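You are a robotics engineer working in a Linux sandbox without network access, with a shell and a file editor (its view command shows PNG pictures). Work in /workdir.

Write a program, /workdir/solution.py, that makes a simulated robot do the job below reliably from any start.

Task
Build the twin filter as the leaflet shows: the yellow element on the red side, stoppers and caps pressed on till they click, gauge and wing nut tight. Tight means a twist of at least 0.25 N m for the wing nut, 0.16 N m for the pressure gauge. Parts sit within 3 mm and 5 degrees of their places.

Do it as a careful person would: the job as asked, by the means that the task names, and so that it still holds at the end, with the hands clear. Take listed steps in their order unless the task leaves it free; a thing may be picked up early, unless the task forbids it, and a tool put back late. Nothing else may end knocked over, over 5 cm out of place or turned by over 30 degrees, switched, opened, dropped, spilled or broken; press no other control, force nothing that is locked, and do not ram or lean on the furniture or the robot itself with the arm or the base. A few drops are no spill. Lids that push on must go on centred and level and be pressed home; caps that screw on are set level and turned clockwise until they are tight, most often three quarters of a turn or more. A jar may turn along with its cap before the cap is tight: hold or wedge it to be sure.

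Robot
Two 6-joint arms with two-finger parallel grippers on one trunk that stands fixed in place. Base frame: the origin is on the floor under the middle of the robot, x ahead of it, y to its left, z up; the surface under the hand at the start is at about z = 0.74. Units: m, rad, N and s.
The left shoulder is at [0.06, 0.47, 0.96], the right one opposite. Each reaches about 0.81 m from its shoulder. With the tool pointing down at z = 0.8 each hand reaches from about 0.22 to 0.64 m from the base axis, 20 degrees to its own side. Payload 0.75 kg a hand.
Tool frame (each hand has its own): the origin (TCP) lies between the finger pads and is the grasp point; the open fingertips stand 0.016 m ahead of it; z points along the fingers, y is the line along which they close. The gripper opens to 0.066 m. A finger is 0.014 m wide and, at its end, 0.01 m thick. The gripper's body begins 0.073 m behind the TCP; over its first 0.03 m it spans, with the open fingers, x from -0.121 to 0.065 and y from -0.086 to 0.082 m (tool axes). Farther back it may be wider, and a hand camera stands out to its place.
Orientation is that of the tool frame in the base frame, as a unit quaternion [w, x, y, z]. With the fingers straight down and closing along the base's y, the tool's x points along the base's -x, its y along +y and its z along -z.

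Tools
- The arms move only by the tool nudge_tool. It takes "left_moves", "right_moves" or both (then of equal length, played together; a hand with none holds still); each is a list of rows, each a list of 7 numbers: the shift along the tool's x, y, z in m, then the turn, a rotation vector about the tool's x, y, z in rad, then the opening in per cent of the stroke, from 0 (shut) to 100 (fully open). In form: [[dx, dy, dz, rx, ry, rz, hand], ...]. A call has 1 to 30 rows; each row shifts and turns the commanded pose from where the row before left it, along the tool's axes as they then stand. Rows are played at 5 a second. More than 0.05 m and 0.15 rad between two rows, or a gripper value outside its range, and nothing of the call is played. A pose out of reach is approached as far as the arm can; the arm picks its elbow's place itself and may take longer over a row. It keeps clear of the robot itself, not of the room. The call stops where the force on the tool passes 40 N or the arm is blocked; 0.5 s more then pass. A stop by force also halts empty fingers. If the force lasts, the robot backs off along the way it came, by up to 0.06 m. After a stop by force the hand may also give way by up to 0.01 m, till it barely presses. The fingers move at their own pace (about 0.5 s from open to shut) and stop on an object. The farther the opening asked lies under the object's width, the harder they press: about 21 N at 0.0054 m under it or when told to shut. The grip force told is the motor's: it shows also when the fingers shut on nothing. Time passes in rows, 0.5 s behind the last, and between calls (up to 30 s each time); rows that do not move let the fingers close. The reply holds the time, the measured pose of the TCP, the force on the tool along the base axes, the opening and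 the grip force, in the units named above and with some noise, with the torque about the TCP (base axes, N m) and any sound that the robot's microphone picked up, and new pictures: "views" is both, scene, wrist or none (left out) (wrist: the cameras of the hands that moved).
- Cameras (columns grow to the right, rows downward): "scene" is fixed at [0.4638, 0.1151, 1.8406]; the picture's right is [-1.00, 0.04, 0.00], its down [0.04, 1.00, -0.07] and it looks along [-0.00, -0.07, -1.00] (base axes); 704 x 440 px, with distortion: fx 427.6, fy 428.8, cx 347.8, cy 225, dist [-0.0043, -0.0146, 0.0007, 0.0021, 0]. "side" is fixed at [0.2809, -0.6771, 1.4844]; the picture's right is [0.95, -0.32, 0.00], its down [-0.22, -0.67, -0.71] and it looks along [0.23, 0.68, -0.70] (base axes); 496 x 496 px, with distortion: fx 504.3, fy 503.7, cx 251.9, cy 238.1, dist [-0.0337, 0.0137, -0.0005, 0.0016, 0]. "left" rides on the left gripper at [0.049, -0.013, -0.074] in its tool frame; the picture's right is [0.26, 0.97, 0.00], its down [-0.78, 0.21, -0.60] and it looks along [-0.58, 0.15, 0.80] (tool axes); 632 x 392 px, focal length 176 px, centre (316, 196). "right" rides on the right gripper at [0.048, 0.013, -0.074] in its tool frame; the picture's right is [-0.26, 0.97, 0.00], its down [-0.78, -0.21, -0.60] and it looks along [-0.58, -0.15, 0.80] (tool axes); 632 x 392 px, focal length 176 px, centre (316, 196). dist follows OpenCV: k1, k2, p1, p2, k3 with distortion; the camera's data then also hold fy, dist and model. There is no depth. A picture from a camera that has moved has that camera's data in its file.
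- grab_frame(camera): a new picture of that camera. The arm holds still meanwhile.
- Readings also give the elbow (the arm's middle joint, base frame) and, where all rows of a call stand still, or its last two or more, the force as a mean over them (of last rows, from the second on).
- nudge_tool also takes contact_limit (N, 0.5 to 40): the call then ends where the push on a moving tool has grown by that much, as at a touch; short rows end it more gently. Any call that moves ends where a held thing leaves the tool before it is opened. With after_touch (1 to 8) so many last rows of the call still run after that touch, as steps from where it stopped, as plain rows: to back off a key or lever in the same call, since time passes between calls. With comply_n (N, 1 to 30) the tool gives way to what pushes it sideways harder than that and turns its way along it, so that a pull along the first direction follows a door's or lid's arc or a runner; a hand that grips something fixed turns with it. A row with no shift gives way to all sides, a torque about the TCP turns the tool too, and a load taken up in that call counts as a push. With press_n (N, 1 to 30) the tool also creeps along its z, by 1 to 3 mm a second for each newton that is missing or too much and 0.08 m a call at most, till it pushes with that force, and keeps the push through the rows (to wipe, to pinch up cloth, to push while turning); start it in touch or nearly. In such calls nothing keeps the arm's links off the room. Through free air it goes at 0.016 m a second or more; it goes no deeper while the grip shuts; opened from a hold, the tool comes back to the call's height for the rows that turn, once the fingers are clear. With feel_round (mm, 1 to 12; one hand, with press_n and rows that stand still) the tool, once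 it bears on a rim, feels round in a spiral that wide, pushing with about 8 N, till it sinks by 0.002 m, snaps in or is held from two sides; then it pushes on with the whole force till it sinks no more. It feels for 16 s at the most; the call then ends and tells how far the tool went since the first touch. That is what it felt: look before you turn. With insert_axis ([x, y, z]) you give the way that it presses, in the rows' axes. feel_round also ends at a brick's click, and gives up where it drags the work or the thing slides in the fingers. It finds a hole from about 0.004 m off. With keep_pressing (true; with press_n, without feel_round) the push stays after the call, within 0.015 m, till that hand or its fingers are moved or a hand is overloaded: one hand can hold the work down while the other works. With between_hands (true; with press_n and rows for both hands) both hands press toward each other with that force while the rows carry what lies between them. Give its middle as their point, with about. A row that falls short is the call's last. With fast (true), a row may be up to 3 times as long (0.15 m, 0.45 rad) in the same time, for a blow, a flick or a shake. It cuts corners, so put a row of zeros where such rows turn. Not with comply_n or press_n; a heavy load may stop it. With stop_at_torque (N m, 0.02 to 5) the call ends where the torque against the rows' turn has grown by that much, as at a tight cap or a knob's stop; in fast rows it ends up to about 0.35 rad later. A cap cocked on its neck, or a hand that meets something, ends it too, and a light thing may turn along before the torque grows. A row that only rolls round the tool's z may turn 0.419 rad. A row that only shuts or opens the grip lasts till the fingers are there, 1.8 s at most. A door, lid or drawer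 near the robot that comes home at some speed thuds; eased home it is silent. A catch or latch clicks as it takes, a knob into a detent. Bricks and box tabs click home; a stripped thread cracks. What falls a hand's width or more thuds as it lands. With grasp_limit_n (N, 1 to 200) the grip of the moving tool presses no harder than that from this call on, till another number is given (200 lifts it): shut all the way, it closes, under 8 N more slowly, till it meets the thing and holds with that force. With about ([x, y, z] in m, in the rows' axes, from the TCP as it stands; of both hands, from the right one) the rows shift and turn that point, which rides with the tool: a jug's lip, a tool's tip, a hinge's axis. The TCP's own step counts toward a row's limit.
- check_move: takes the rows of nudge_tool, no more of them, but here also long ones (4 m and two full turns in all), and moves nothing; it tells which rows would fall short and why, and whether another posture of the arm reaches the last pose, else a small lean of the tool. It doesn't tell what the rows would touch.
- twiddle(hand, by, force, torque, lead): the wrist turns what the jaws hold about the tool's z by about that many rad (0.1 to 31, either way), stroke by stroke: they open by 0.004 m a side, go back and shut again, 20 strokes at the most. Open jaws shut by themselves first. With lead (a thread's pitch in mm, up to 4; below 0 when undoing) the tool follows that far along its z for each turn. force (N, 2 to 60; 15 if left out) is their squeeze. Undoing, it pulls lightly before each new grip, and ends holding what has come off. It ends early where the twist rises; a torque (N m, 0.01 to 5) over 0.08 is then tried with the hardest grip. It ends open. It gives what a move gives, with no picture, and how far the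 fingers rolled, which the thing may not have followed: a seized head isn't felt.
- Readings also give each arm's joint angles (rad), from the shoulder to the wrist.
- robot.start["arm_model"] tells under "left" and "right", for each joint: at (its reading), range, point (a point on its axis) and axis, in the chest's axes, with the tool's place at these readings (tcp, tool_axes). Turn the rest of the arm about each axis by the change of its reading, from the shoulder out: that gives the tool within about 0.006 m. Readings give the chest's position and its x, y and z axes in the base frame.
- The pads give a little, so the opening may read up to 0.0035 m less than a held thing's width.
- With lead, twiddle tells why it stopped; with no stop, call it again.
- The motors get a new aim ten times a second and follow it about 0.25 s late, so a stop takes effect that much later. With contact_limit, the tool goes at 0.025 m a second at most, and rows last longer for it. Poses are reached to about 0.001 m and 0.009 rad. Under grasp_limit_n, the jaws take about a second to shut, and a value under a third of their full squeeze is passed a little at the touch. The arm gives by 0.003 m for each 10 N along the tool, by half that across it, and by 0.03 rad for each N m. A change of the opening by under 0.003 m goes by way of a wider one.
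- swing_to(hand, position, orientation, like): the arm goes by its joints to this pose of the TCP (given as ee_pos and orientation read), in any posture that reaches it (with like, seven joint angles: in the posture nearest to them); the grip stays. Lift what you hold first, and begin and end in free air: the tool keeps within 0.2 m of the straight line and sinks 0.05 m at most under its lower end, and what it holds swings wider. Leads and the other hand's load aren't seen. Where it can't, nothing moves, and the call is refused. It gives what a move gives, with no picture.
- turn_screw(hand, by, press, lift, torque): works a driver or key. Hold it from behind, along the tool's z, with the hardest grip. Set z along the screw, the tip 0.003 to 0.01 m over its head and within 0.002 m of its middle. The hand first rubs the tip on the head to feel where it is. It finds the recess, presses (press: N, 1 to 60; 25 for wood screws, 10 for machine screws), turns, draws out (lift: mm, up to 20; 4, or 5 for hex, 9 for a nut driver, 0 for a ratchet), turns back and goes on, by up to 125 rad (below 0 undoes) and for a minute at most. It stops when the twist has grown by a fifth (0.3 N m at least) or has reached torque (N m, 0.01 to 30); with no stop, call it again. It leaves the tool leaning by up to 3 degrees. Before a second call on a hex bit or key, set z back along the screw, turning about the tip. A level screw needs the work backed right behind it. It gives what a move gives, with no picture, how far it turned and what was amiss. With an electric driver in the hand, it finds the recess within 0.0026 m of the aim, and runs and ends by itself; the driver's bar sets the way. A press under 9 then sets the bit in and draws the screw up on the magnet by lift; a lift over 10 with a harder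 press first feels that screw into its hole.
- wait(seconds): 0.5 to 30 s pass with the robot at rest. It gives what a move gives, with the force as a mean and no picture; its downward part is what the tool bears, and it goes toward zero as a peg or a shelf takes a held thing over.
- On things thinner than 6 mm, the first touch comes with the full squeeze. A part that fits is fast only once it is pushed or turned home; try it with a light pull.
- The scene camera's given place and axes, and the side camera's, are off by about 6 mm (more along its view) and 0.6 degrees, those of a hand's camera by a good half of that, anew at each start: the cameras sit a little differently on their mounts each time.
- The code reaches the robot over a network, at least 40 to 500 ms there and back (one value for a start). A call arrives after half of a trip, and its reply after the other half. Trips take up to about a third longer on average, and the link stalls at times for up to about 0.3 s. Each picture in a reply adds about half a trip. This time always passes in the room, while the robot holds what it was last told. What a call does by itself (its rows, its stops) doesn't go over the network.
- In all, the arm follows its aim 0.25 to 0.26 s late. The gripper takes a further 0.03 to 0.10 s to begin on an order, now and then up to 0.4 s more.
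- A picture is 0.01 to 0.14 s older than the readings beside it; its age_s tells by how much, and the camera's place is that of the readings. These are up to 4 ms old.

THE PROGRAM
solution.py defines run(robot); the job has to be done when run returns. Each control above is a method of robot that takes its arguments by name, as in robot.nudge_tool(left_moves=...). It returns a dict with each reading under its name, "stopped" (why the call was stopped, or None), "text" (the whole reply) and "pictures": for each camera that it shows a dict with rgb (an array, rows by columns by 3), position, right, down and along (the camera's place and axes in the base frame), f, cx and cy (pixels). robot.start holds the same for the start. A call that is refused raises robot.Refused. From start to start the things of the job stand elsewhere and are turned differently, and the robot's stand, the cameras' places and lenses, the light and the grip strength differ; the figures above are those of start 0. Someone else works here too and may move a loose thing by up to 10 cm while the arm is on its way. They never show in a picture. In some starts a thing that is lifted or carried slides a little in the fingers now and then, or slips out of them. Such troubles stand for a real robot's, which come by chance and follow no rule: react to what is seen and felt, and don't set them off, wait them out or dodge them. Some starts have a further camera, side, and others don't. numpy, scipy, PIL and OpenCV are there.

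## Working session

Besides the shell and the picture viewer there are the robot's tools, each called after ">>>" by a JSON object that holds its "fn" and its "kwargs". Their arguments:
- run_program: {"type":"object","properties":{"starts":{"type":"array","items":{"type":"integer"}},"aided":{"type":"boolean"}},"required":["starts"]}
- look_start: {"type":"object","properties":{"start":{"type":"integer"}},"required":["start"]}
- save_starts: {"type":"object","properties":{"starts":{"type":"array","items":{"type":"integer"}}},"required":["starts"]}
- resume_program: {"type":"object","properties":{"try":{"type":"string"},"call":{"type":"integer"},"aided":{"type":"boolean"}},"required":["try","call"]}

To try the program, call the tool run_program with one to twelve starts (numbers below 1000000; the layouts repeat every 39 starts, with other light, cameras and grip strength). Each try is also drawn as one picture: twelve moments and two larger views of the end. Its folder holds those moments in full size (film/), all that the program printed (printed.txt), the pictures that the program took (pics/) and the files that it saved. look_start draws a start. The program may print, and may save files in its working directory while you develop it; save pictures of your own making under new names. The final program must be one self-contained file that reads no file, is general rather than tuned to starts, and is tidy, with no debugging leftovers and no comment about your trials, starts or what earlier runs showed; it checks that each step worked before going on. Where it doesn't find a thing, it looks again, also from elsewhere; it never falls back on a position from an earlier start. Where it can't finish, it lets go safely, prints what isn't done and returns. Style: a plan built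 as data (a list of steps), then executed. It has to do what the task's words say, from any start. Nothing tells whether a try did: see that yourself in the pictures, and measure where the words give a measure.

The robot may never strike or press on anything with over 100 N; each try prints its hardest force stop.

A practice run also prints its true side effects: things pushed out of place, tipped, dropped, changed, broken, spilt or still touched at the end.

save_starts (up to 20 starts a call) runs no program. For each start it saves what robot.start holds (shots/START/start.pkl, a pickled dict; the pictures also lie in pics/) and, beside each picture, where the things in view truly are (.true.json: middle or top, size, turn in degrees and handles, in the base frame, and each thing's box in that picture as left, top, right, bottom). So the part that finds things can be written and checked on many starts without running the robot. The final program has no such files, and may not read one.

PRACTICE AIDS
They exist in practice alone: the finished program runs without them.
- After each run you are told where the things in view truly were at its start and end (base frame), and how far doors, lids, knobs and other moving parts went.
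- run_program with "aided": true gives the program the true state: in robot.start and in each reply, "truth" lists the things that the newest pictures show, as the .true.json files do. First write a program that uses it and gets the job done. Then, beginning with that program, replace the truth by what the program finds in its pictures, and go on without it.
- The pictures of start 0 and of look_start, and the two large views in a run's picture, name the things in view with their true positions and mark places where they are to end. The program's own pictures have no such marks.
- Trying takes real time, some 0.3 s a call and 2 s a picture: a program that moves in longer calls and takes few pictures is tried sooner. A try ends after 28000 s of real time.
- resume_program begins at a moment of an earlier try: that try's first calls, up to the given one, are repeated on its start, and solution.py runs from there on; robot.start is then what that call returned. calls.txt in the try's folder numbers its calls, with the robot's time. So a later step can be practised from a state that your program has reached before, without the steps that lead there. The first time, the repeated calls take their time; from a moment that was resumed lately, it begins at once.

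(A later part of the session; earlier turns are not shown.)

View /workdir/runs/027_start213/film.png

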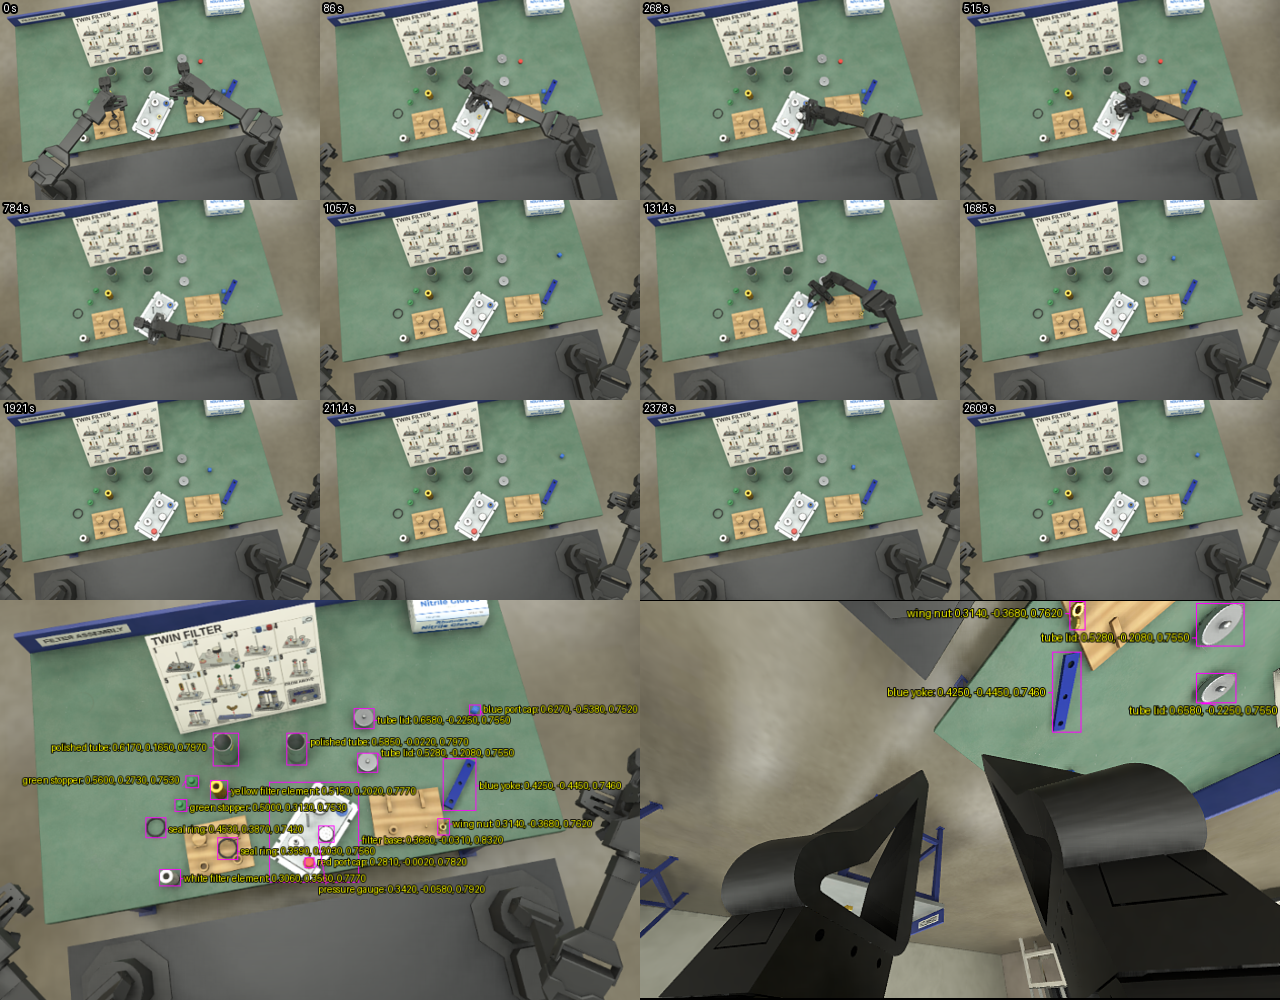

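```bash
cd /workdir; wc -l runs/027_start213/calls.txt; grep -n "stopped\|force" runs/027_start213/calls.txt | cut -c1-220 | head -30; sed -n 1,5p runs/027_start213/calls.txt | cut -c1-250; ls runs/027_start213/pics | wc -l; wc -l src/*.py
```

```text
1199 runs/027_start213/calls.txt
1 6.5 s nudge_tool
2 13.0 s nudge_tool
3 13.2 s grab_frame
4 23.8 s nudge_tool
5 24.7 s nudge_tool
514
   101 src/a_geometry.py
   114 src/b_shapes.py
   286 src/c_arm.py
   264 src/d_fitting.py
   208 src/e_parts.py
   332 src/ee_finding.py
   127 src/f_space.py
    62 src/g_calibration.py
   117 src/h_grasps.py
   321 src/i_cell.py
   441 src/j_handling.py
   198 src/k_planning.py
   189 src/l_job.py
  2760 total
```

```bash
cd /workdir; cat src/l_job.py
```

```text
from k_planning import *  #dev


# ---------------------------------------------------------------- the job

MOST_MOVES, MOST_TURNS = 14, 9


class Job:
    """Works through the plan; after any trouble it clears the hands, looks again and plans anew."""

    def __init__(self, robot):
        self.cell = Cell(robot)
        self.hands = {arm: Hand(self.cell, arm) for arm in self.cell.arms}
        self.planner = Planner(self.cell)

    def part_of(self, step):
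        return next((part for part in self.cell.parts if part.step is step), None)

    def left_to_do(self):
        return [step for step in PLAN if not (self.part_of(step) and self.part_of(step).done)]

    def take_again(self, part, hand):
        """Takes hold of a part on the base, with this hand unless the other does better; gives hand, grip and seat."""
        biting = part.twist > 0.6 * part.step.twist
        for _ in range(3):
            options = [(cost + 3 * (each is not hand) - 10 * (biting and grip.firm and run > 40 * DEG), each, grip, tool)
                       for each in self.hands.values() for cost, grip, tool, run in each.regrasps(part)]
            cost, chosen, grip, tool = min(options, key=lambda option: option[0])
            self.cell.robot.say('  next', chosen.arm.side, grip.width, 'cost %.1f lean %.0f' % (cost, 180 - tilt(tool) / DEG))  #dev
            if not np.isfinite(cost):
                break
            if hand and hand is not chosen:
                hand.withdraw(part)
                self.cell.park(hand.arm)
            hand, seat = chosen, chosen.regrasp(part, grip, tool)
            if seat is not None:
                return hand, grip, seat
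        raise Trouble(f"no hand can take hold of the {part.kind.name}")

    def screw(self, part, hand=None):
        """Turns a part that sits on its thread, stroke by stroke, till fresh grips find it tight at once."""
        step, home = part.step, self.cell.base @ part.step.seat
        turned, turned_low, stops, height = 0.0, 0.0, 0, math.inf
        while stops < (2 if height < 1.5 * MM else 3):
            if turned > MOST_TURNS * 2 * math.pi:
                part.step = None if height > 2 * MM else step
                raise Lost(f"the {part.kind.name} does not get tight")
            hand, grip, seat = self.take_again(part, hand)
            height = hand.height(seat)
            reserve = (1.6 if turned_low < 3 * math.pi else 1.2) if grip.firm else (1.2 if stops else 0.8)
            angle, hard = hand.stroke(step, seat, home, reserve * step.twist)
            hand.leave_on(step, seat, height)
            turned, turned_low = turned + max(angle, 30 * DEG), turned_low + angle * (height < MM)
            stops = hard * (stops + 1 if angle < 70 * DEG else 1)
        part.done = height < 3.5 * MM
        hand.withdraw(part)

    def press(self, part, step, hand, seat):
        """Presses the held part till it clicks and lets go; it is done unless it is heard to come off again.

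        A part that was found in its place and takes the full push in silence has clicked home before.
        """
        if not hand.press(seat) and not (part.step and hand.height(seat) < 2.5 * MM and not hand.last_catch()):
            raise Trouble(f"the {part.kind.name} does not click")
        hand.leave_on(step, seat)
        hand.withdraw(part)
        part.done = hand.last_catch() != "pop"

    def fit(self, hand, step):
        """Puts the held part on the base in the way that the step asks for."""
        part = hand.arm.part
        seat = hand.insert(step)
        if step.way == "screw":
            part.step, part.on_base = step, shifted(step.seat, UP * step.rest * MM)
            hand.stroke(step, seat, seat, 1.2 * step.twist)
            hand.leave_on(step, seat, step.rest * MM)
            self.screw(part, hand)
        elif step.way == "press":
            self.press(part, step, hand, seat)
        else:
            part.done = True
            hand.leave_on(step, seat)
            hand.withdraw(part)
            hand.inspect(part)

    def finish(self, part):
        """Goes on with a part that sits on its place but is not yet tight or home."""
        if part.step.way == "screw":
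            return self.screw(part)
        hand, _, seat = self.take_again(part, None)
        self.press(part, part.step, hand, seat)

    def work_on(self, step):
        """Makes one move towards the step."""
        if self.part_of(step):
            return self.finish(self.part_of(step))
        move = self.planner.next_move(step)
        self.cell.robot.move(step, move)  #dev
        hand, part = self.hands[move.arm], move.part
        if move.behind is not None:
            hand.rake(part, move.behind)
            raise Lost(f"the {part.kind.name} had to be pushed into the open")
        grip, tool, held, over = hand.approach(part, move.wanted)
        if part.kind is EDGEWISE_YOKE:
            hand.topple(part, tool)
            raise Lost("the yoke had to be pushed over")
        if step.way != "screw" and self.cell.adopt(part, step):
            return
        hand.pick(part, grip, tool, held, over)
        if move.place is None:
            self.fit(hand, step)
        else:
            hand.put_down(move.place)

    def empty(self, hand):
        """Frees the hand of its part: on its seat, on the open table, or as one that has been lost."""
        arm, part = hand.arm, hand.arm.part
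        arm.stay(2)
        if part.step:
            return hand.let_go()
        step = self.left_to_do()[0]
        seat = self.cell.base @ shifted(step.seat, UP * step.rest * MM)
        if step.way == "press" and hand.clicked():
            hand.leave_on(step, seat)
        elif not hand.holds():
            hand.let_go()
            if norm((part.pose - seat)[:2, 3]) < 0.015:
                part.pose = frame(seat[:3, 3], rot_z(heading(part.pose[:3, 0])))
            else:
                self.cell.parts.remove(part)
        else:
            arm.lift(0.04)
            for slant in part.kind.rests:
                places = [entry for entry, _ in zip(self.planner.free_places(part, slant, [arm]), range(40))]
                costs = [hand.placings(place)[1].min() + crowding for place, crowding in places]
                if np.isfinite(costs).any():
                    return hand.put_down(places[np.argmin(costs)][0], watch=False)
            raise Trouble(f"there is no place for the {part.kind.name}")

    def stand_back(self):
        """Empties both hands and parks the arms, with some tries."""
        for hand in self.hands.values():
            for attempt in range(4):
                try:
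                    if hand.arm.part:
                        self.empty(hand)
                    if attempt or self.cell.space(hand.arm).clearance(hand.arm.joints[None], hand.arm.opening) < 0.01:
                        hand.arm.lift(0.04)
                    self.cell.park(hand.arm)
                    break
                except Trouble as trouble:
                    print(f"Standing back: {trouble}.")
                    self.cell.robot.say('TROUBLE back', trouble)  #dev

    def run(self):
        cell, moves, lost = self.cell, dict.fromkeys(PLAN, 0), True
        cell.survey()
        cell.robot.surveyed()  #dev
        while self.left_to_do() and moves[self.left_to_do()[0]] < MOST_MOVES:
            moves[self.left_to_do()[0]] += 1
            try:
                if lost:
                    cell.take_stock()
                else:
                    cell.glance()
                lost, step = False, self.left_to_do()[0]
                self.work_on(step)
                cell.misses.clear()
                cell.robot.done(step)  #dev
            except Trouble as trouble:
                print(f"Trying again: {trouble}.")
                cell.robot.say('TROUBLE', trouble)  #dev
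                lost = lost or isinstance(trouble, Lost)
            self.stand_back()


def run(robot):
    job = Job(robot)
    job.cell.robot.job(job)  #dev
    try:
        job.run()
    except Trouble as trouble:
        print(f"Giving up: {trouble}.")
        job.stand_back()
    for step in job.left_to_do():
        print(f"Not done: {step.name}.")
    if not job.left_to_do():
        print("The twin filter is built.")
```

```bash
cd /workdir; cat src/j_handling.py
```

```text
from i_cell import *  #dev


# ---------------------------------------------------------------- handling one part

SNUG, SLIPPED = spread((1.2, 0.6, 1.2), (0.7, 0.8, 0.7)), spread((4, 0.6, 4), (1.2, 10, 1.2))
NOTCH, WRIST_ROLL = 2.5 * DEG, np.eye(6)[5]


def push(tool, held, force):
    """The wrench at the TCP that presses a held part down."""
    return np.r_[-UP * force, np.cross(tool[:3, :3] @ held[:3, 3], -UP * force)]


class Hand:
    """Picks parts up with one arm, puts them down and fits them, watching with the hand's camera."""

    def __init__(self, cell, arm):
        self.cell, self.arm = cell, arm
        self.say = cell.robot.say  #dev

    def reach(self, pose):
        self.cell.go(self.arm, self.arm.solve(pose))

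    # ---- picking up

    def choose_grasp(self, part, wanted, stay):
        """The cheapest grasp, given what each grip and lean will cost later, as (grip, tool, part in the tool).

        With stay it is one near the hand; where grasps have missed before, chance has a say. A lying
        nut is taken as low as can be, since its wings may touch the table.
        """
        cell, arm, pose = self.cell, self.arm, levelled(part.kind, part.pose)
        space, tools = cell.space(arm), pose @ approach_table(part.kind)
        costs = rate_picks(space, part.kind, pose) + wanted[..., None]
        if stay:
            costs += 2 * np.linalg.norm(tools[..., :3, :3] - arm.pose[:3, :3], axis=(-1, -2))
        else:
            costs += cell.misses_at(part) * cell.rng.uniform(0, 4, costs.shape)
        if not np.isfinite(costs.min()):
            raise Trouble(f"the {part.kind.name} offers no grasp")
        best = np.unravel_index(costs.argmin(), costs.shape)
        grip = part.kind.grips[best[0]]
        gap = space.clearance(arm.solve(tools[best])[None], gape(grip))[0]
        raised = UP * (max(-4 * MM, 0.8 * MM - gap) if part.kind is NUT and abs(pose[2, 2]) < 0.7 else max(0, -gap))
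        self.say('  grasp', best[0], 'lean %.0f az %d cost %.1f raised %.1f' % (LEANS[best[1]] / DEG, best[2], costs[best], raised[2] * 1e3))  #dev
        return grip, shifted(tools[best], raised), inverse(shifted(pose @ grasp_table(part.kind)[best], raised)) @ pose

    def sight(self, part):
        """Fits a loose part in a new picture and checks those near it; gives how far that moved it."""
        cell, shape, before = self.cell, part.kind.shape, part.middle
        picture = cell.look(self.arm)
        views, close = cell.views([picture], shape, part.pose), part.cov + spread((1.2, 1.2, 0.3), (0.2, 0.2, 0.1))
        wide = close + spread((4, 4, 2), (5, 5, 0.1 if part.kind.round and math.sin(tilt(part.pose)) < 0.3 else 5))
        fit, jumped = track(views, shape, part.pose, close, wide)
        fit = vetted(part.kind, views, fit)
        self.say('  sight %.2f %d sur %.0f' % (fit.score, fit.count, fit.surprise), jumped, tw(offset(part.pose, fit.pose)))  #dev
        if fit.score < 0.35 - part.faintness or fit.surprise > 35:
            cell.give_up(part)
            raise Lost(f"the {part.kind.name} is not where it was")
        part.pose, part.cov = fit.pose, fit.cov + spread(0.4, 0.15)
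        part.pose = cell.grounded(part)
        rival = rival_fit(part.kind, views, fit)
        rival and self.say('  rival %.2f %d merits %.1f %.1f tilt %.0f' % (rival.score, rival.count, fit.merit(), rival.merit(), tilt(rival.pose) / DEG))  #dev
        if rival and rival.merit() > 1.15 * fit.merit() + 0.3:
            part.pose, part.cov = rival.pose, rival.cov + spread(1, 0.5)
            raise Trouble(f"the {part.kind.name} lies in another way")
        cell.check(picture, [near for near in cell.loose() if near is not part and norm(near.middle - before) < 0.2])
        return norm(part.middle - before)

    def approach(self, part, wanted):
        """Brings the open hand just over the part, till two looks agree on where that is."""
        arm = self.arm
        for look in range(5):
            grip, tool, held = self.choose_grasp(part, wanted, stay=look > 0)
            arm.jaws = gape(grip)
            over = part.top - apply(tool, PAD)[2] + 6 * MM
            stands = [shifted(tool, UP * (over + rise * MM)) for rise in ((7,) if look else (40, 28, 16))]
            joints = arm.solve(np.array(stands))
            usable = (arm.room(joints) > 0) & (self.cell.space(arm).clearance(joints, arm.jaws) > 3 * MM)
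            self.reach(stands[usable.argmax() if usable.any() else -1])
            if self.sight(part) < 3 * MM and look:
                grip, tool, held = self.choose_grasp(part, wanted, stay=True)
                arm.jaws = gape(grip)
                self.reach(shifted(tool, UP * (over + 3 * MM)))
                arm.settle(shifted(tool, UP * (over + 3 * MM)), 1.5 * MM, PAD, 3)
                return grip, tool, held, over
        raise Lost(f"the {part.kind.name} does not keep still")

    def sink_to(self, tool):
        """Goes down to a pose close by, making up for the joints' friction; the fingertips may touch down early.

        A hand that sinks too far rises again, and one that then overshoots comes down once more.
        """
        arm, tips = self.arm, apply(tool, FINGERTIP)[None]
        near = 0.8 if tips[0, 2] - self.cell.floor(tips)[0] < 3.5 * MM else 2
        for rises in ((-0.5, 0.5), (-1.5, 0), ()):
            for sink, allowed in ((-2, 0), (0, near), (1.5, near), (3, 2), (5, 3), (7, 4)):
                arm.glide(shifted(tool, -UP * sink * MM), free=False)
                short = (arm.pose[2, 3] - tool[2, 3]) / MM
                if short < allowed or (arm.strained and sink >= 0):
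                    break
            for rise in rises:
                if arm.pose[2, 3] < tool[2, 3] - 2.3 * MM:
                    arm.glide(shifted(tool, UP * rise * MM), free=False)
            if (arm.pose[2, 3] - tool[2, 3]) / MM <= max(short, 3):
                break
        self.say('  at grasp', sink, tw(offset(tool, arm.pose)), 'STRAINED' * arm.strained)  #dev
        if arm.strained or sink >= 3:
            arm.relax(np.zeros(6))
        if short > 4:
            raise Lost(f"the {arm.side} fingers met something")

    def take_hold(self, part, grip, tool, held):
        """Goes to the grasp from close by and shuts the jaws on the part."""
        arm = self.arm
        arm.heard.clear()
        self.sink_to(tool)
        miss = inverse(arm.pose) @ tool
        try:
            arm.grip(0, grasp_limit_n=200)
            arm.stay(2)
            self.say('  gripped %.1f force %.1f' % (arm.opening * 1e3, arm.reply[arm.side + '_grasp_force']))  #dev
            if not grip.fits(arm.opening):
                raise Lost(f"the jaws did not close on the {part.kind.name}")
        except Trouble:
            arm.grip(max(gape(grip), arm.opening + GAPE))
            raise
        self.cell.handled.add(part.kind)
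        in_plane = offset(frame(PAD), miss @ frame(PAD)) * (1, 0, 1, 0, 1, 0)
        arm.part, arm.held = part, nudged(frame(PAD), in_plane) @ frame(-PAD) @ held
        arm.grasp = arm.held

    def pick(self, part, grip, tool, held, over):
        try:
            self.take_hold(part, grip, tool, held)
        except Lost:
            self.cell.give_up(part)
            raise
        self.arm.lift(over + 15 * MM)
        self.see_held(self.cell.look(self.arm))

    def see_held(self, picture):
        """Fits the held part in the picture, as it may have slid in the fingers."""
        arm, about_pad = self.arm, lever(self.arm.grasp[:3, 3] - PAD)
        close, wide = (turned_cov(arm.pose, about_pad @ cov @ about_pad.T) for cov in (SNUG, SLIPPED))
        axis = (arm.pose @ arm.grasp)[:3, 2]
        wide[3:, 3:] += np.outer(axis, axis) * (8 * DEG) ** 2 * (arm.part.kind is NUT)
        fit, slid = track([picture], arm.part.kind.shape, arm.pose @ arm.grasp, close, wide)
        self.say('  held %.2f %d' % (fit.score, fit.count), slid and 'SLID', tw(offset(arm.grasp, inverse(arm.pose) @ fit.pose)), 'op %.1f' % (arm.opening * 1e3))  #dev
        if fit.score < 0.33 or not self.holds():
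            raise Lost(f"the {arm.part.kind.name} does not sit in the fingers as it should")
        arm.held = inverse(arm.pose) @ fit.pose
        if slid:
            arm.grasp = arm.held

    def holds(self):
        """Whether the jaws are shut on their part, not on nothing or on a post that it has slid down."""
        arm = self.arm
        in_the_open = gap_to(self.cell.bodies(), apply(arm.pose, PAD)[None])[0] > 4 * MM
        return any(grip.fits(arm.opening) for grip in arm.part.kind.grips) or (arm.opening > 3 * MM and in_the_open)

    def topple(self, part, tool):
        """Tips a yoke that stands on its edge over with a rising push, to the side where there is more room."""
        cell, arm = self.cell, self.arm
        cell.parts.remove(part)
        ends = [shifted(tool, way * 0.045 * tool[:3, 1]) for way in (-1, 1)]
        lying = [apply(shifted(part.pose, way * 0.02 * tool[:3, 1]), YOKE.shape.points + UP * 3 * MM) for way in (-1, 1)]
        rooms = (cell.space(arm).clearance(arm.solve(np.array(ends)), STROKE).clip(None, 5 * MM)
                 + [gap_to(cell.bodies(), points).clip(None, 5 * MM).mean() / 2 for points in lying])
        self.sink_to(tool)
        push_over = (ends[rooms.argmax()] - tool)[:3, 3]
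        for share, rise in ((0.55, 0), (1, 12)):
            arm.glide(shifted(tool, share * push_over + UP * rise * MM), pitch=5 * MM, free=False)
        arm.lift(0.04)

    def rake(self, part, tool):
        """Pushes a part with the shut fingers, which start at this pose behind it."""
        cell, arm = self.cell, self.arm
        arm.jaws, way = 0.0, unit((part.middle - apply(tool, FINGERTIP)) * (1, 1, 0))
        self.reach(shifted(tool, UP * (part.top - apply(tool, FINGERTIP)[2] + 0.015)))
        cell.parts.remove(part)
        arm.glide(shifted(tool, UP * 6 * MM))
        self.sink_to(tool)
        for share in np.linspace(0.2, 1, 5):
            arm.glide(shifted(tool, share * RAKE * way), pitch=5 * MM, free=False)
            if arm.strained or norm((arm.pose - tool)[:2, 3]) < share * RAKE - 12 * MM:
                break
        arm.glide(shifted(arm.pose, -5 * MM * way), free=False)
        arm.lift(0.04)

    # ---- setting down

    def goal(self, seat, height):
        """The tool pose that holds the part at that height over the seat."""
        now = self.arm.pose @ self.arm.held
        axes = rot(turn_between(now[:3, 2], seat[:3, 2])) @ now[:3, :3]
        if self.arm.part.kind is YOKE:
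            axes = max((seat[:3, :3], seat[:3, :3] @ rot_z(math.pi)), key=lambda way: way[:, 0] @ now[:3, 0])
        return frame(seat[:3, 3] + UP * height, axes) @ inverse(self.arm.held)

    def height(self, seat):
        return (self.arm.pose @ self.arm.held)[2, 3] - seat[2, 3]

    def askew(self):
        return norm(turn_between((self.arm.pose @ self.arm.held)[:3, 2], UP)) > 8 * DEG

    def ease(self, goal, sways):
        """Glides to a pose close by; with sways the hand rolls to and fro meanwhile, so that rubber does not catch."""
        arm = self.arm
        if sways:
            rolls = np.linspace(-1, 1, 9) * 3 * DEG / max(math.sin(tilt(goal)), 0.75)
            gaps = self.cell.space(arm).clearance(arm.solve(goal) + np.outer(rolls, WRIST_ROLL), arm.opening)
            rolls, path = rolls[gaps > min(gaps[4], 2.5 * MM) - 0.5 * MM], arm.line(goal, 0.5 * MM)
            path[:-1] += np.outer(np.resize(rolls[[0, -1]], len(path) - 1), WRIST_ROLL)
            arm.follow(path, free=False)
        else:
            arm.glide(goal, free=False)
        if not self.holds():
            raise Lost(f"the {arm.part.kind.name} has slipped out")

    def lower(self, seat, start, end, sways=False):
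        """Lowers the part in small steps till it is held up."""
        for aim in np.r_[np.arange(start, end + MM, -3 * MM), end]:
            self.ease(self.goal(seat, aim), sways)
            self.log(seat, 'to %.0f' % (aim * 1e3))  #dev
            if self.height(seat) > aim + (2 if self.arm.strained else 3.5 if sways else 5.5) * MM:
                break

    def let_go(self):
        """Eases off and opens the jaws; the part stays where it was held."""
        arm = self.arm
        arm.relax(push(arm.pose, arm.held, 2))
        arm.part.pose, arm.part.cov = arm.pose @ arm.held, spread(2, 1)
        arm.part = None
        arm.grip(arm.opening + 11 * MM)

    def withdraw(self, part):
        self.arm.lift(part.top - apply(self.arm.pose, PAD)[2] + 0.02)

    def placings(self, place):
        """The tool poses that would set the held part down at this place, and their costs."""
        arm = self.arm
        return rate_placings(self.cell.space(arm), arm.part.kind, place, inverse(arm.held), arm.opening, 0.01)

    def put_down(self, place, watch=True):
        """Sets the held part on the table at this place."""
        part, (tools, costs) = self.arm.part, self.placings(place)
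        if not np.isfinite(costs.min()):
            raise Trouble(f"the {part.kind.name} cannot be set down there as it is held")
        self.reach(shifted(tools[costs.argmin()], UP * 0.02))
        if watch:
            self.see_held(self.cell.look(self.arm))
        self.arm.glide(self.goal(place, 10 * MM))
        self.lower(place, 5 * MM, -4 * MM)
        self.let_go()
        spun = place @ frame(axes=rot_z(heading((inverse(place) @ part.pose)[:3, 0])))
        part.pose, part.cov = shifted(spun, (part.pose - place)[:3, 3] * (1, 1, 0)), spread((3, 3, 0.5), (0.5, 0.5, 2))
        self.withdraw(part)

    # ---- fitting on the base

    def see_seat(self, step):
        """Looks at the held part and at what it goes on; gives the seat's pose."""
        cell, picture = self.cell, self.cell.look(self.arm)
        self.see_held(picture)
        base = cell.see_base(self.arm, picture)
        seat = base @ step.seat
        for below in cell.parts:
            if below.kind is step.onto and below.step and below.step.place[0] == step.place[0]:
                pose, shape = base @ below.on_base, below.kind.shape
                fit = locate(cell.views([picture], shape, pose), shape, pose, spread((1, 1, 0.7), (0.8, 0.8, 0.1)), tries=400)
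                self.say('  onto %.2f %d' % (fit.score, fit.count), tw(offset(seat, fit.pose @ inverse(pose) @ seat)))  #dev
                if fit.score > 0.35:
                    seat = fit.pose @ inverse(pose) @ seat
        return seat

    def bring(self, step):
        """Carries the held part to just over its seat."""
        arm, space = self.arm, self.cell.space(self.arm)
        for slack in (2 * MM, 5 * MM):
            tools, costs = rate_fittings(space, step, self.cell.base, inverse(arm.held), arm.opening, slack)
            if np.isfinite(costs.min()):
                return self.reach(shifted(tools[costs.argmin()], UP * (step.mouths[0] + 12) * MM))
        raise Trouble(f"the {step.kind.name} cannot be fitted as it is held")

    def line_up(self, step, height, aside):
        """Centres the part at that height over its seat, shifted aside; gives that shifted seat."""
        for look in range(7):
            seat = shifted(self.see_seat(step), aside)
            miss = offset(self.arm.pose @ self.arm.held, self.goal(seat, height) @ self.arm.held)
            self.log(seat, 'hover')  #dev
            sideways = norm(miss[:2]) + 0.5 * step.kind.shape.reach * abs(miss[5])
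            if (look and sideways < (0.5 + 0.1 * look) * MM and abs(miss[2]) < 3 * MM) or look == 6 or self.askew():
                return seat
            self.arm.glide(self.goal(seat, height + 2 * MM * (sideways > 2 * MM)))

    def pass_mouth(self, step, mouth, later):
        """Takes the part through a mouth, down to the later one; where it catches, lifts it and tries again.

        Gives the seat's pose, or None if the part does not pass or has turned in the fingers.
        """
        floor, sways = max(later + 6, mouth - 20) if later else step.rest, step.sways and not later
        for attempt in range(6):
            aside = rot_z(2.4 * attempt)[:, 0] * 0.5 * MM * math.sqrt(max(0, attempt - 1))
            seat = self.line_up(step, (mouth + 4) * MM, aside)
            if self.askew():
                break
            self.lower(seat, mouth * MM, (floor if later else floor - 4) * MM, sways)
            back = self.goal(seat, (mouth + 5) * MM)
            if sways:
                self.see_held(self.cell.look(self.arm))
                self.log(seat, 'seen')  #dev
            low = self.height(seat) < min(floor + 4 + attempt * sways, (floor + mouth) / 2) * MM
            if (low and not self.askew()) or self.clicked():
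                return seat
            self.say('  STUCK')  #dev
            self.ease(back, sways)
        return None

    def insert(self, step):
        """Brings the part down to where it rests by itself; gives the seat's pose."""
        for _ in range(2):
            self.bring(step)
            for mouth, later in zip(step.mouths, step.mouths[1:] + (0,)):
                seat = self.pass_mouth(step, mouth, later)
                if seat is None:
                    break
            else:
                return seat
            self.say('  DRAW OUT')  #dev
            self.arm.lift((step.mouths[0] + 12) * MM - self.height(self.cell.base @ step.seat))
        raise Trouble(f"the {step.kind.name} does not go on")

    def last_catch(self):
        """The last sound of a catch since the part was taken: of its taking hold or its coming off."""
        return next(reversed(re.findall("snap|click|pop", " ".join(self.arm.heard))), None)

    def clicked(self):
        return self.last_catch() in ("snap", "click")

    def press(self, seat):
        """Presses harder and harder till the part clicks; tells whether it did."""
        arm, tool = self.arm, self.goal(seat, -2.5 * MM)
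        for force in range(3, 22, 3):
            arm.follow([arm.solve(tool)], wrench=push(tool, arm.held, force))
            self.log(seat, 'F %d' % force)  #dev
            if self.clicked():
                break
        return self.clicked()

    def leave_on(self, step, seat, height=0.0):
        """Lets go of the part as one that is on the base."""
        part = self.arm.part
        yaw = heading((inverse(seat) @ self.arm.pose @ self.arm.held)[:3, 0])
        part.step, part.on_base = step, step.seat @ frame(UP * height, rot_z(yaw))
        self.let_go()
        self.cell.move_base(self.cell.base)

    def inspect(self, part):
        """Looks whether a part that was let go sits in its place; if not, it counts as loose again."""
        cell, shape, picture = self.cell, part.kind.shape, self.cell.look(self.arm)
        pose, yaw = cell.see_base(self.arm, picture) @ part.on_base, 0.1 if part.kind.round else 3
        fit, off = track(cell.views([picture], shape, pose), shape, pose, spread(1, (1, 1, yaw)), spread((3, 3, 6), (9, 9, yaw)))
        miss = inverse(pose) @ fit.pose
        self.say('  inspect %.2f %d' % (fit.score, fit.count), off, tw(offset(pose, fit.pose)))  #dev
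        askew = tilt(miss) > (12 if part.kind is RING else 7) * DEG
        if fit.score < 0.3 or askew or norm(apply(miss, shape.middle) - shape.middle) > 4.5 * MM:
            part.step, part.done, part.pose, part.cov = None, False, fit.pose, fit.cov + spread(1, 1)
            raise Lost(f"the {part.kind.name} does not sit in its place")

    # ---- screwing

    def arc(self, step, seat, home):
        """Joint waypoints, a notch apart, that turn the held part clockwise as far as the arm is free to.

        The base creeps along with the strokes, so they lean a little towards the seat's home.
        """
        arm, angles, astray = self.arm, np.arange(1, 73) * NOTCH, (inverse(seat) @ home)[:3, 3] * (1, 1, 0)
        pull = astray * np.clip(0.35 * (norm(astray) - 4 * MM), 0, step.tow * MM) / (norm(astray) + 1e-9)
        turnings = frames(np.outer((angles / (50 * DEG)).clip(0, 1), pull), turns(2, -angles))
        path = arm.solve(seat @ turnings @ inverse(seat) @ self.goal(seat, self.height(seat)))
        gaps, rooms = self.cell.space(arm).clearance(path, arm.opening), arm.room(path)
        smooth = np.abs(np.diff(path, axis=0, prepend=path[:1])).max(1) < 0.15
        free = smooth & (gaps > min(step.berth * MM, gaps[0]) - MM) & (rooms > min(0.06, rooms[0]) - 0.01)
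        return path[np.cumprod(free).astype(bool)]

    def stroke(self, step, seat, home, twist):
        """Turns the held part as far as it can or till it takes that twist; gives the angle and whether it did.

        The joints' friction shows in the twist that is read, the more the more the tool leans. Where
        the jaws slip off their grip, the stroke ends too.
        """
        arm, path, high = self.arm, self.arc(step, seat, home), self.height(seat) > 2.5 * MM
        friction, width, done, hard = 0.08 + 0.25 * math.sin(tilt(arm.pose)), arm.opening, 0, 0
        while hard < 2 and done < len(path):
            notches = 1 if hard else 2 if done and arm.part.twist > 0.6 * twist else 12 if high else 4
            arm.follow(path[done:done + notches][::-2][::-1], wrench=push(arm.pose, arm.held, 4))
            done = min(done + notches, len(path))
            self.log(seat, 'turn %d tq %.2f' % (round(done * NOTCH / DEG), arm.twist))  #dev
            if arm.opening < width - 4 * MM:
                break
            arm.part.twist = arm.twist - friction
            hard = hard + 1 if arm.part.twist > twist else 0
        return done * NOTCH, hard == 2

    def regrasps(self, part):
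        """The grasps on a part on the base that allow a stroke: (cost, grip, tool in the part's frame, run)."""
        arm, space, found = self.arm, self.cell.space(self.arm, [part], alone=True), []
        for grip, table in zip(part.kind.grips, grasp_table(part.kind)):
            tools = frames(np.zeros(3), turns(2, AZIMUTHS)) @ table[:, :1]
            costs = grip.cost + rate_stands(space, part.pose @ tools, gape(grip), (2 * MM,), part.step.berth)
            runs = stroke_runs(arm, part.pose @ tools, costs)
            costs = np.where(runs > 0, costs - 1.9 * runs + 0.7 * np.abs(tools[..., 2, 2] - arm.pose[2, 2]), np.inf)
            costs[:, (np.abs(np.sin(AZIMUTHS)) > 0.1) & (not part.kind.round)] = np.inf
            best = np.unravel_index(costs.argmin(), costs.shape)
            found.append((costs[best], grip, tools[best], runs[best]))
        return found

    def regrasp(self, part, grip, tool):
        """Takes hold of a part on the base anew; gives its seat, or None if it turns out to point another way."""
        cell, arm, shape = self.cell, self.arm, part.kind.shape
        arm.jaws = gape(grip) if part.kind.round else STROKE
        arm.stay(2)
        cell.go(arm, arm.solve(shifted(part.pose @ tool, UP * 2 * MM)), close=3 * MM)
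        picture = cell.look(arm)
        base = cell.see_base(arm, picture)
        pose, doubt = base @ part.on_base, spread((0.5, 0.5, 1.5), (0.3, 0.3, 0.1 if part.kind.round else 8))
        views, yaws = cell.views([picture], shape, pose), [0] if part.kind.round else np.arange(-4, 4) * math.pi / 8
        fit = max((locate(views, shape, pose @ frame(axes=rot_z(yaw)), doubt, 2, 500) for yaw in yaws), key=Fit.merit)
        self.say('  part %.2f' % fit.score, tw(offset(pose, fit.pose)), 'h %.1f' % ((inverse(base @ part.step.seat) @ fit.pose)[2, 3] * 1e3))  #dev
        if fit.score < 0.3:
            cell.parts.remove(part)
            raise Lost(f"the {part.kind.name} has left its place")
        change = offset(pose, fit.pose) * (0, 0, 1, 0, 0, 1)
        part.on_base = nudged(part.on_base, change)
        cell.move_base(cell.base)
        if abs(change[5]) > 15 * DEG:
            return None
        self.take_hold(part, grip, base @ part.on_base @ tool, inverse(tool))
        return base @ part.step.seat
```

```bash
cd /workdir; cat src/k_planning.py; cat dev/sheet.py
```

```text
from j_handling import *  #dev


# ---------------------------------------------------------------- choosing the next move

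DETOUR, DEAD_END = 5.0, 40.0


@dataclass
class Move:
    """Take a part with one arm, by the grasps wanted; then fit it or, given a place, set it down there.

    Given a tool pose behind the part instead, push it along.
    """
    cost: float
    arm: Arm = None
    part: Part = None
    wanted: np.ndarray = None
    place: np.ndarray = None
    behind: np.ndarray = None


def cheapest(moves):
    return min([Move(np.inf), *moves], key=lambda move: move.cost)


class Planner:
    """Finds the next move towards a step: fit the part, or first shift it or what is in its way."""

    def __init__(self, cell):
        self.cell = cell

    def picks(self, arm, kind, pose, skip=()):
        """What each grip and lean costs on a part that rests at this pose; one that another lies on has none."""
        space = self.cell.space(arm, skip, [(kind.shape, pose)], alone=True)
        others = [(part.kind.shape, part.pose) for part in self.cell.loose() if part not in skip]
        pinned = gap_to(others, apply(pose, kind.shape.points) + UP * 6 * MM).min() < -3 * MM
        return rate_picks(space, kind, levelled(kind, pose)).min(-1) + (np.inf if pinned else 0.0)

    def fittings(self, arm, step, skip):
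        """What each grip and lean costs when the part is fitted."""
        space = self.cell.space(arm, skip, alone=True)
        return np.array([rate_fittings(space, step, self.cell.base, tools[:, 0], grip.width * MM)[1].min(-1)
                         for grip, tools in zip(step.kind.grips, grasp_table(step.kind))])

    def free_places(self, part, slant, arms, shunned=None, skip=()):
        """Poses at which the part could rest on the table, each with a cost for lack of room.

        Roomy ones that are near to all these arms tend to come first.
        """
        cell, shape, bodies = self.cell, part.kind.shape, self.cell.bodies([part, *skip])
        inland = cell.inland()
        room = np.minimum(inland, gap_to(bodies, SPOTS + UP * 4 * MM))
        far = np.max([np.linalg.norm(SPOTS - arm.linkage.shoulder, axis=2) for arm in arms], 0)
        ranks = (far - 0.6).clip(0) / 0.04 + 3 * np.exp(-room / 0.05) + cell.rng.uniform(0, 1.5, room.shape)
        usable = (room > 0.02) & (np.abs(SPOTS[..., :2] - (0.42, 0)) < (0.22, 0.56)).all(2)
        if shunned is not None:
            usable &= np.linalg.norm(SPOTS[..., :2] - shunned[:2], axis=2) > 0.17
        spots = SPOTS[usable][np.argsort(ranks[usable])]
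        while len(spots):
            spot, spots = spots[0], spots[np.linalg.norm(spots - spots[0], axis=1) > 0.012]
            place = shifted(resting(part.kind, slant * DEG, cell.rng.uniform(0, 2 * math.pi)), spot)
            points = apply(place, shape.points[::5])
            gap = min(gap_to(bodies, points).min(), value_at(inland, points).min() - 5 * MM)
            if gap > 7 * MM:
                yield place, 3 * math.exp(-gap / 0.04) + 4 * math.exp(-gap / 0.008)

    def relay(self, step, part, tries, shunned=None, skip=(), suits=None):
        """Setting the part down, as upright as can be, at a place that suits and from where it is easier to fit."""
        arms, kind, skip = self.cell.arms, part.kind, [part, *skip]
        picks = [self.picks(arm, kind, part.pose, skip) for arm in arms]
        if not np.isfinite(picks).any():
            return Move(np.inf)
        fittings, best = [self.fittings(arm, step, skip) for arm in arms], Move(np.inf)
        nearer = arms[np.min(picks, (1, 2)).argmin()]
        as_it_lies = tilt(levelled(kind, part.pose)) / DEG
        for slant in [rest for rest in kind.rests if rest == 0 or 30 < rest < as_it_lies + 35] + [as_it_lies] * (as_it_lies > 10):
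            pairs = zip(*(self.free_places(part, slant, near, shunned, skip) for near in (arms, [nearer])))
            for index, (place, crowding) in enumerate(chain.from_iterable(pairs)):
                if index == tries or (index >= 16 and best.cost < DEAD_END):
                    break
                there = [self.picks(arm, kind, place, skip) for arm in arms]
                later = crowding + min(np.add(there, fittings).min(), DEAD_END)
                move = cheapest(Move((pick + wanted).min() + later, arm, part, wanted, place)
                                for arm, pick, wanted in zip(arms, picks, there))
                if move.cost < best.cost and (suits is None or suits(place)):
                    best = move
            if np.isfinite(best.cost):
                break
        return best

    def aside(self, part, point, others=(), is_clear=None):
        """Shifting a part away from the point, to where is_clear holds once the others are gone too."""
        def suits(place):
            home, part.pose = part.pose, place
            clear = is_clear is None or is_clear(others)
            part.pose = home
            return clear

        return self.relay(next(step for step in reversed(PLAN) if step.kind is part.kind), part, 40, point, suits=suits)

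    def make_room(self, point, own, is_clear):
        """Shifting one of the fewest parts near the point, own aside, without which is_clear holds."""
        near = [part for part in self.cell.loose() if part is not own and part.kind in KINDS]
        near.sort(key=lambda part: norm(part.middle - point))
        for size in (1, 2, 3):
            for group in filter(is_clear, combinations(near[:9 - size], size)):
                for part in group:
                    move = self.aside(part, point, [other for other in group if other is not part], is_clear)
                    if np.isfinite(move.cost):
                        return move
        return Move(np.inf)

    def next_move(self, step):
        arms, seat = self.cell.arms, (self.cell.base @ step.seat)[:3, 3]
        parts = [part for part in self.cell.loose() if part.kind.name == step.kind.name]
        parts = [part for part in parts if norm((part.middle - seat)[:2]) < 0.045] or parts
        if not parts:
            return self.uncovering(step.kind)
        if parts[0].kind is EDGEWISE_YOKE:
            picks = {arm: self.picks(arm, EDGEWISE_YOKE, parts[0].pose, parts) for arm in arms}
            best = cheapest(Move(costs.min(), arm, parts[0], np.zeros_like(costs)) for arm, costs in picks.items())
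            return self.or_else(best if np.isfinite(best.cost) else self.freeing(parts[0]), parts)
        moves = [Move(0.0, arm, part, self.fittings(arm, step, [part])) for part in parts for arm in arms]
        if not any(np.isfinite(move.wanted).any() for move in moves):
            move = self.make_room(seat, None, lambda skip: np.isfinite([self.fittings(arm, step, skip) for arm in arms]).any())
            return self.or_else(move, [min(self.cell.loose(), key=lambda part: norm(part.middle - seat))])
        for move in moves:
            move.cost = (self.picks(move.arm, step.kind, move.part.pose, [move.part]) + move.wanted).min()
        best = cheapest(moves)
        if best.cost > min(move.wanted.min() for move in moves) + DETOUR + 3:
            detour = cheapest(self.relay(step, part, 20 if np.isfinite(best.cost) else 80) for part in parts)
            best = detour if detour.cost + DETOUR < best.cost else best
        for part in parts:
            if best.cost > DEAD_END:
                clearing = self.opening_relay(step, part) if self.within_reach(part) else self.freeing(part)
                best = clearing if np.isfinite(clearing.cost) else best
        return self.or_else(best, parts)

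    def or_else(self, move, parts):
        """The move if there is one; else these parts are looked for anew and, if found the same, one is pushed."""
        if np.isfinite(move.cost):
            return move
        unsure = [part for part in parts if not self.cell.misses_at(part)]
        for part in unsure:
            self.cell.give_up(part)
        if not unsure:
            move = cheapest(self.raking(arm, part) for part in parts for arm in self.cell.arms)
        if not np.isfinite(move.cost):
            raise Lost(f"no hand can get at the {parts[0].kind.name}")
        return move

    def raking(self, arm, part):
        """Pushing a part towards where there is more room, and where this arm reaches well."""
        cell, points, best = self.cell, apply(part.pose, part.kind.shape.points), Move(np.inf)
        others, inland, low = cell.bodies([part]), cell.inland(), points[:, 2].min()
        with_it, without = cell.space(arm, alone=True), cell.space(arm, [part], alone=True)
        axes = pointing(AZIMUTHS, np.radians([0, 20, 40, 60])[:, None])
        for way in turns(2, AZIMUTHS)[:, :, 0]:
            path = points + np.linspace(0.2, 0.8, 4)[:, None, None] * RAKE * way
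            gaps = gap_to(others, path + UP * 3 * MM).min(1)
            if gaps.min() < min(0, gap_to(others, points).min()) - MM or value_at(inland, path[-1]).min() < 0.02:
                continue
            tip = part.middle + way * (((points - part.middle) @ way).min() - 13 * MM)
            tip[2] = low + np.clip(0.3 * (part.top - low), 2 * MM, 10 * MM)
            tools = frames(tip - axes @ FINGERTIP, axes)
            costs = rate_stands(with_it, tools, 0.0, (5 * MM, 0.02, part.top - tip[2] + 0.015))
            for share in (0.3, 0.65, 1):
                costs += rate_stands(without, frame(share * RAKE * way) @ tools, 0.0, (5 * MM,)) / 3
            ahead = gap_to(others, path[-1] * (1, 1, 0) + UP * (TABLE + 5 * MM)).min()
            cost = costs.min() + 4 * math.exp(-ahead / 0.03) + 40 * abs(norm(path[-1].mean(0) - arm.linkage.shoulder) - 0.47)
            best = cheapest([best, Move(cost, arm, part, behind=tools[np.unravel_index(costs.argmin(), costs.shape)])])
        return best

    def within_reach(self, part, skip=()):
        return any(np.isfinite(self.picks(arm, part.kind, part.pose, (part, *skip))).any() for arm in self.cell.arms)

    def freeing(self, part):
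        """Shifting what keeps both hands from a part."""
        return self.make_room(part.middle, part, lambda skip: self.within_reach(part, skip))

    def opening_relay(self, step, part):
        """Shifting what is in the way of the relay that would be best on a clear table."""
        ideal, arms = self.relay(step, part, 40, skip=self.cell.loose()), self.cell.arms

        def is_clear(skip):
            there = {arm: self.picks(arm, part.kind, ideal.place, (part, *skip)) for arm in arms}
            return (np.isfinite(there[ideal.arm] + self.picks(ideal.arm, part.kind, part.pose, (part, *skip))).any()
                    and any(np.isfinite(there[arm] + self.fittings(arm, step, (part, *skip))).any() for arm in arms))

        return self.make_room(ideal.place[:3, 3], part, is_clear) if ideal.cost < DEAD_END else Move(np.inf)

    def uncovering(self, kind):
        """Shifting the yoke where it lies aslant, as a part that is not in sight may be under it."""
        for part in self.cell.loose():
            if part.kind is YOKE and tilt(levelled(YOKE, part.pose)) > 3 * DEG:
                return self.or_else(self.aside(part, part.middle), [part])
        raise Lost(f"no {kind.name} is in sight")
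"""python dev/sheet.py run [zoom] n... : pictures of a run without logs"""
import sys,glob,cv2,numpy as np
run=sys.argv[1];zoom='zoom' in sys.argv;T=[]
for n in sys.argv[2:]:
    if n=='zoom': continue
    f=glob.glob(f'/workdir/runs/{run}/pics/{int(n):03d}_*.png')[0];im=cv2.imread(f)
    im=cv2.resize(im[70:290,180:460] if zoom and 'scene' not in f else im,(448,352) if zoom else (474,294),interpolation=cv2.INTER_CUBIC)
    cv2.putText(im,n,(5,18),0,.6,(0,255,255),2);T.append(im)
while len(T)%4: T.append(T[0]*0)
cv2.imwrite('/workdir/tmp/c.png',np.vstack([np.hstack(T[i:i+4]) for i in range(0,len(T),4)]))
```

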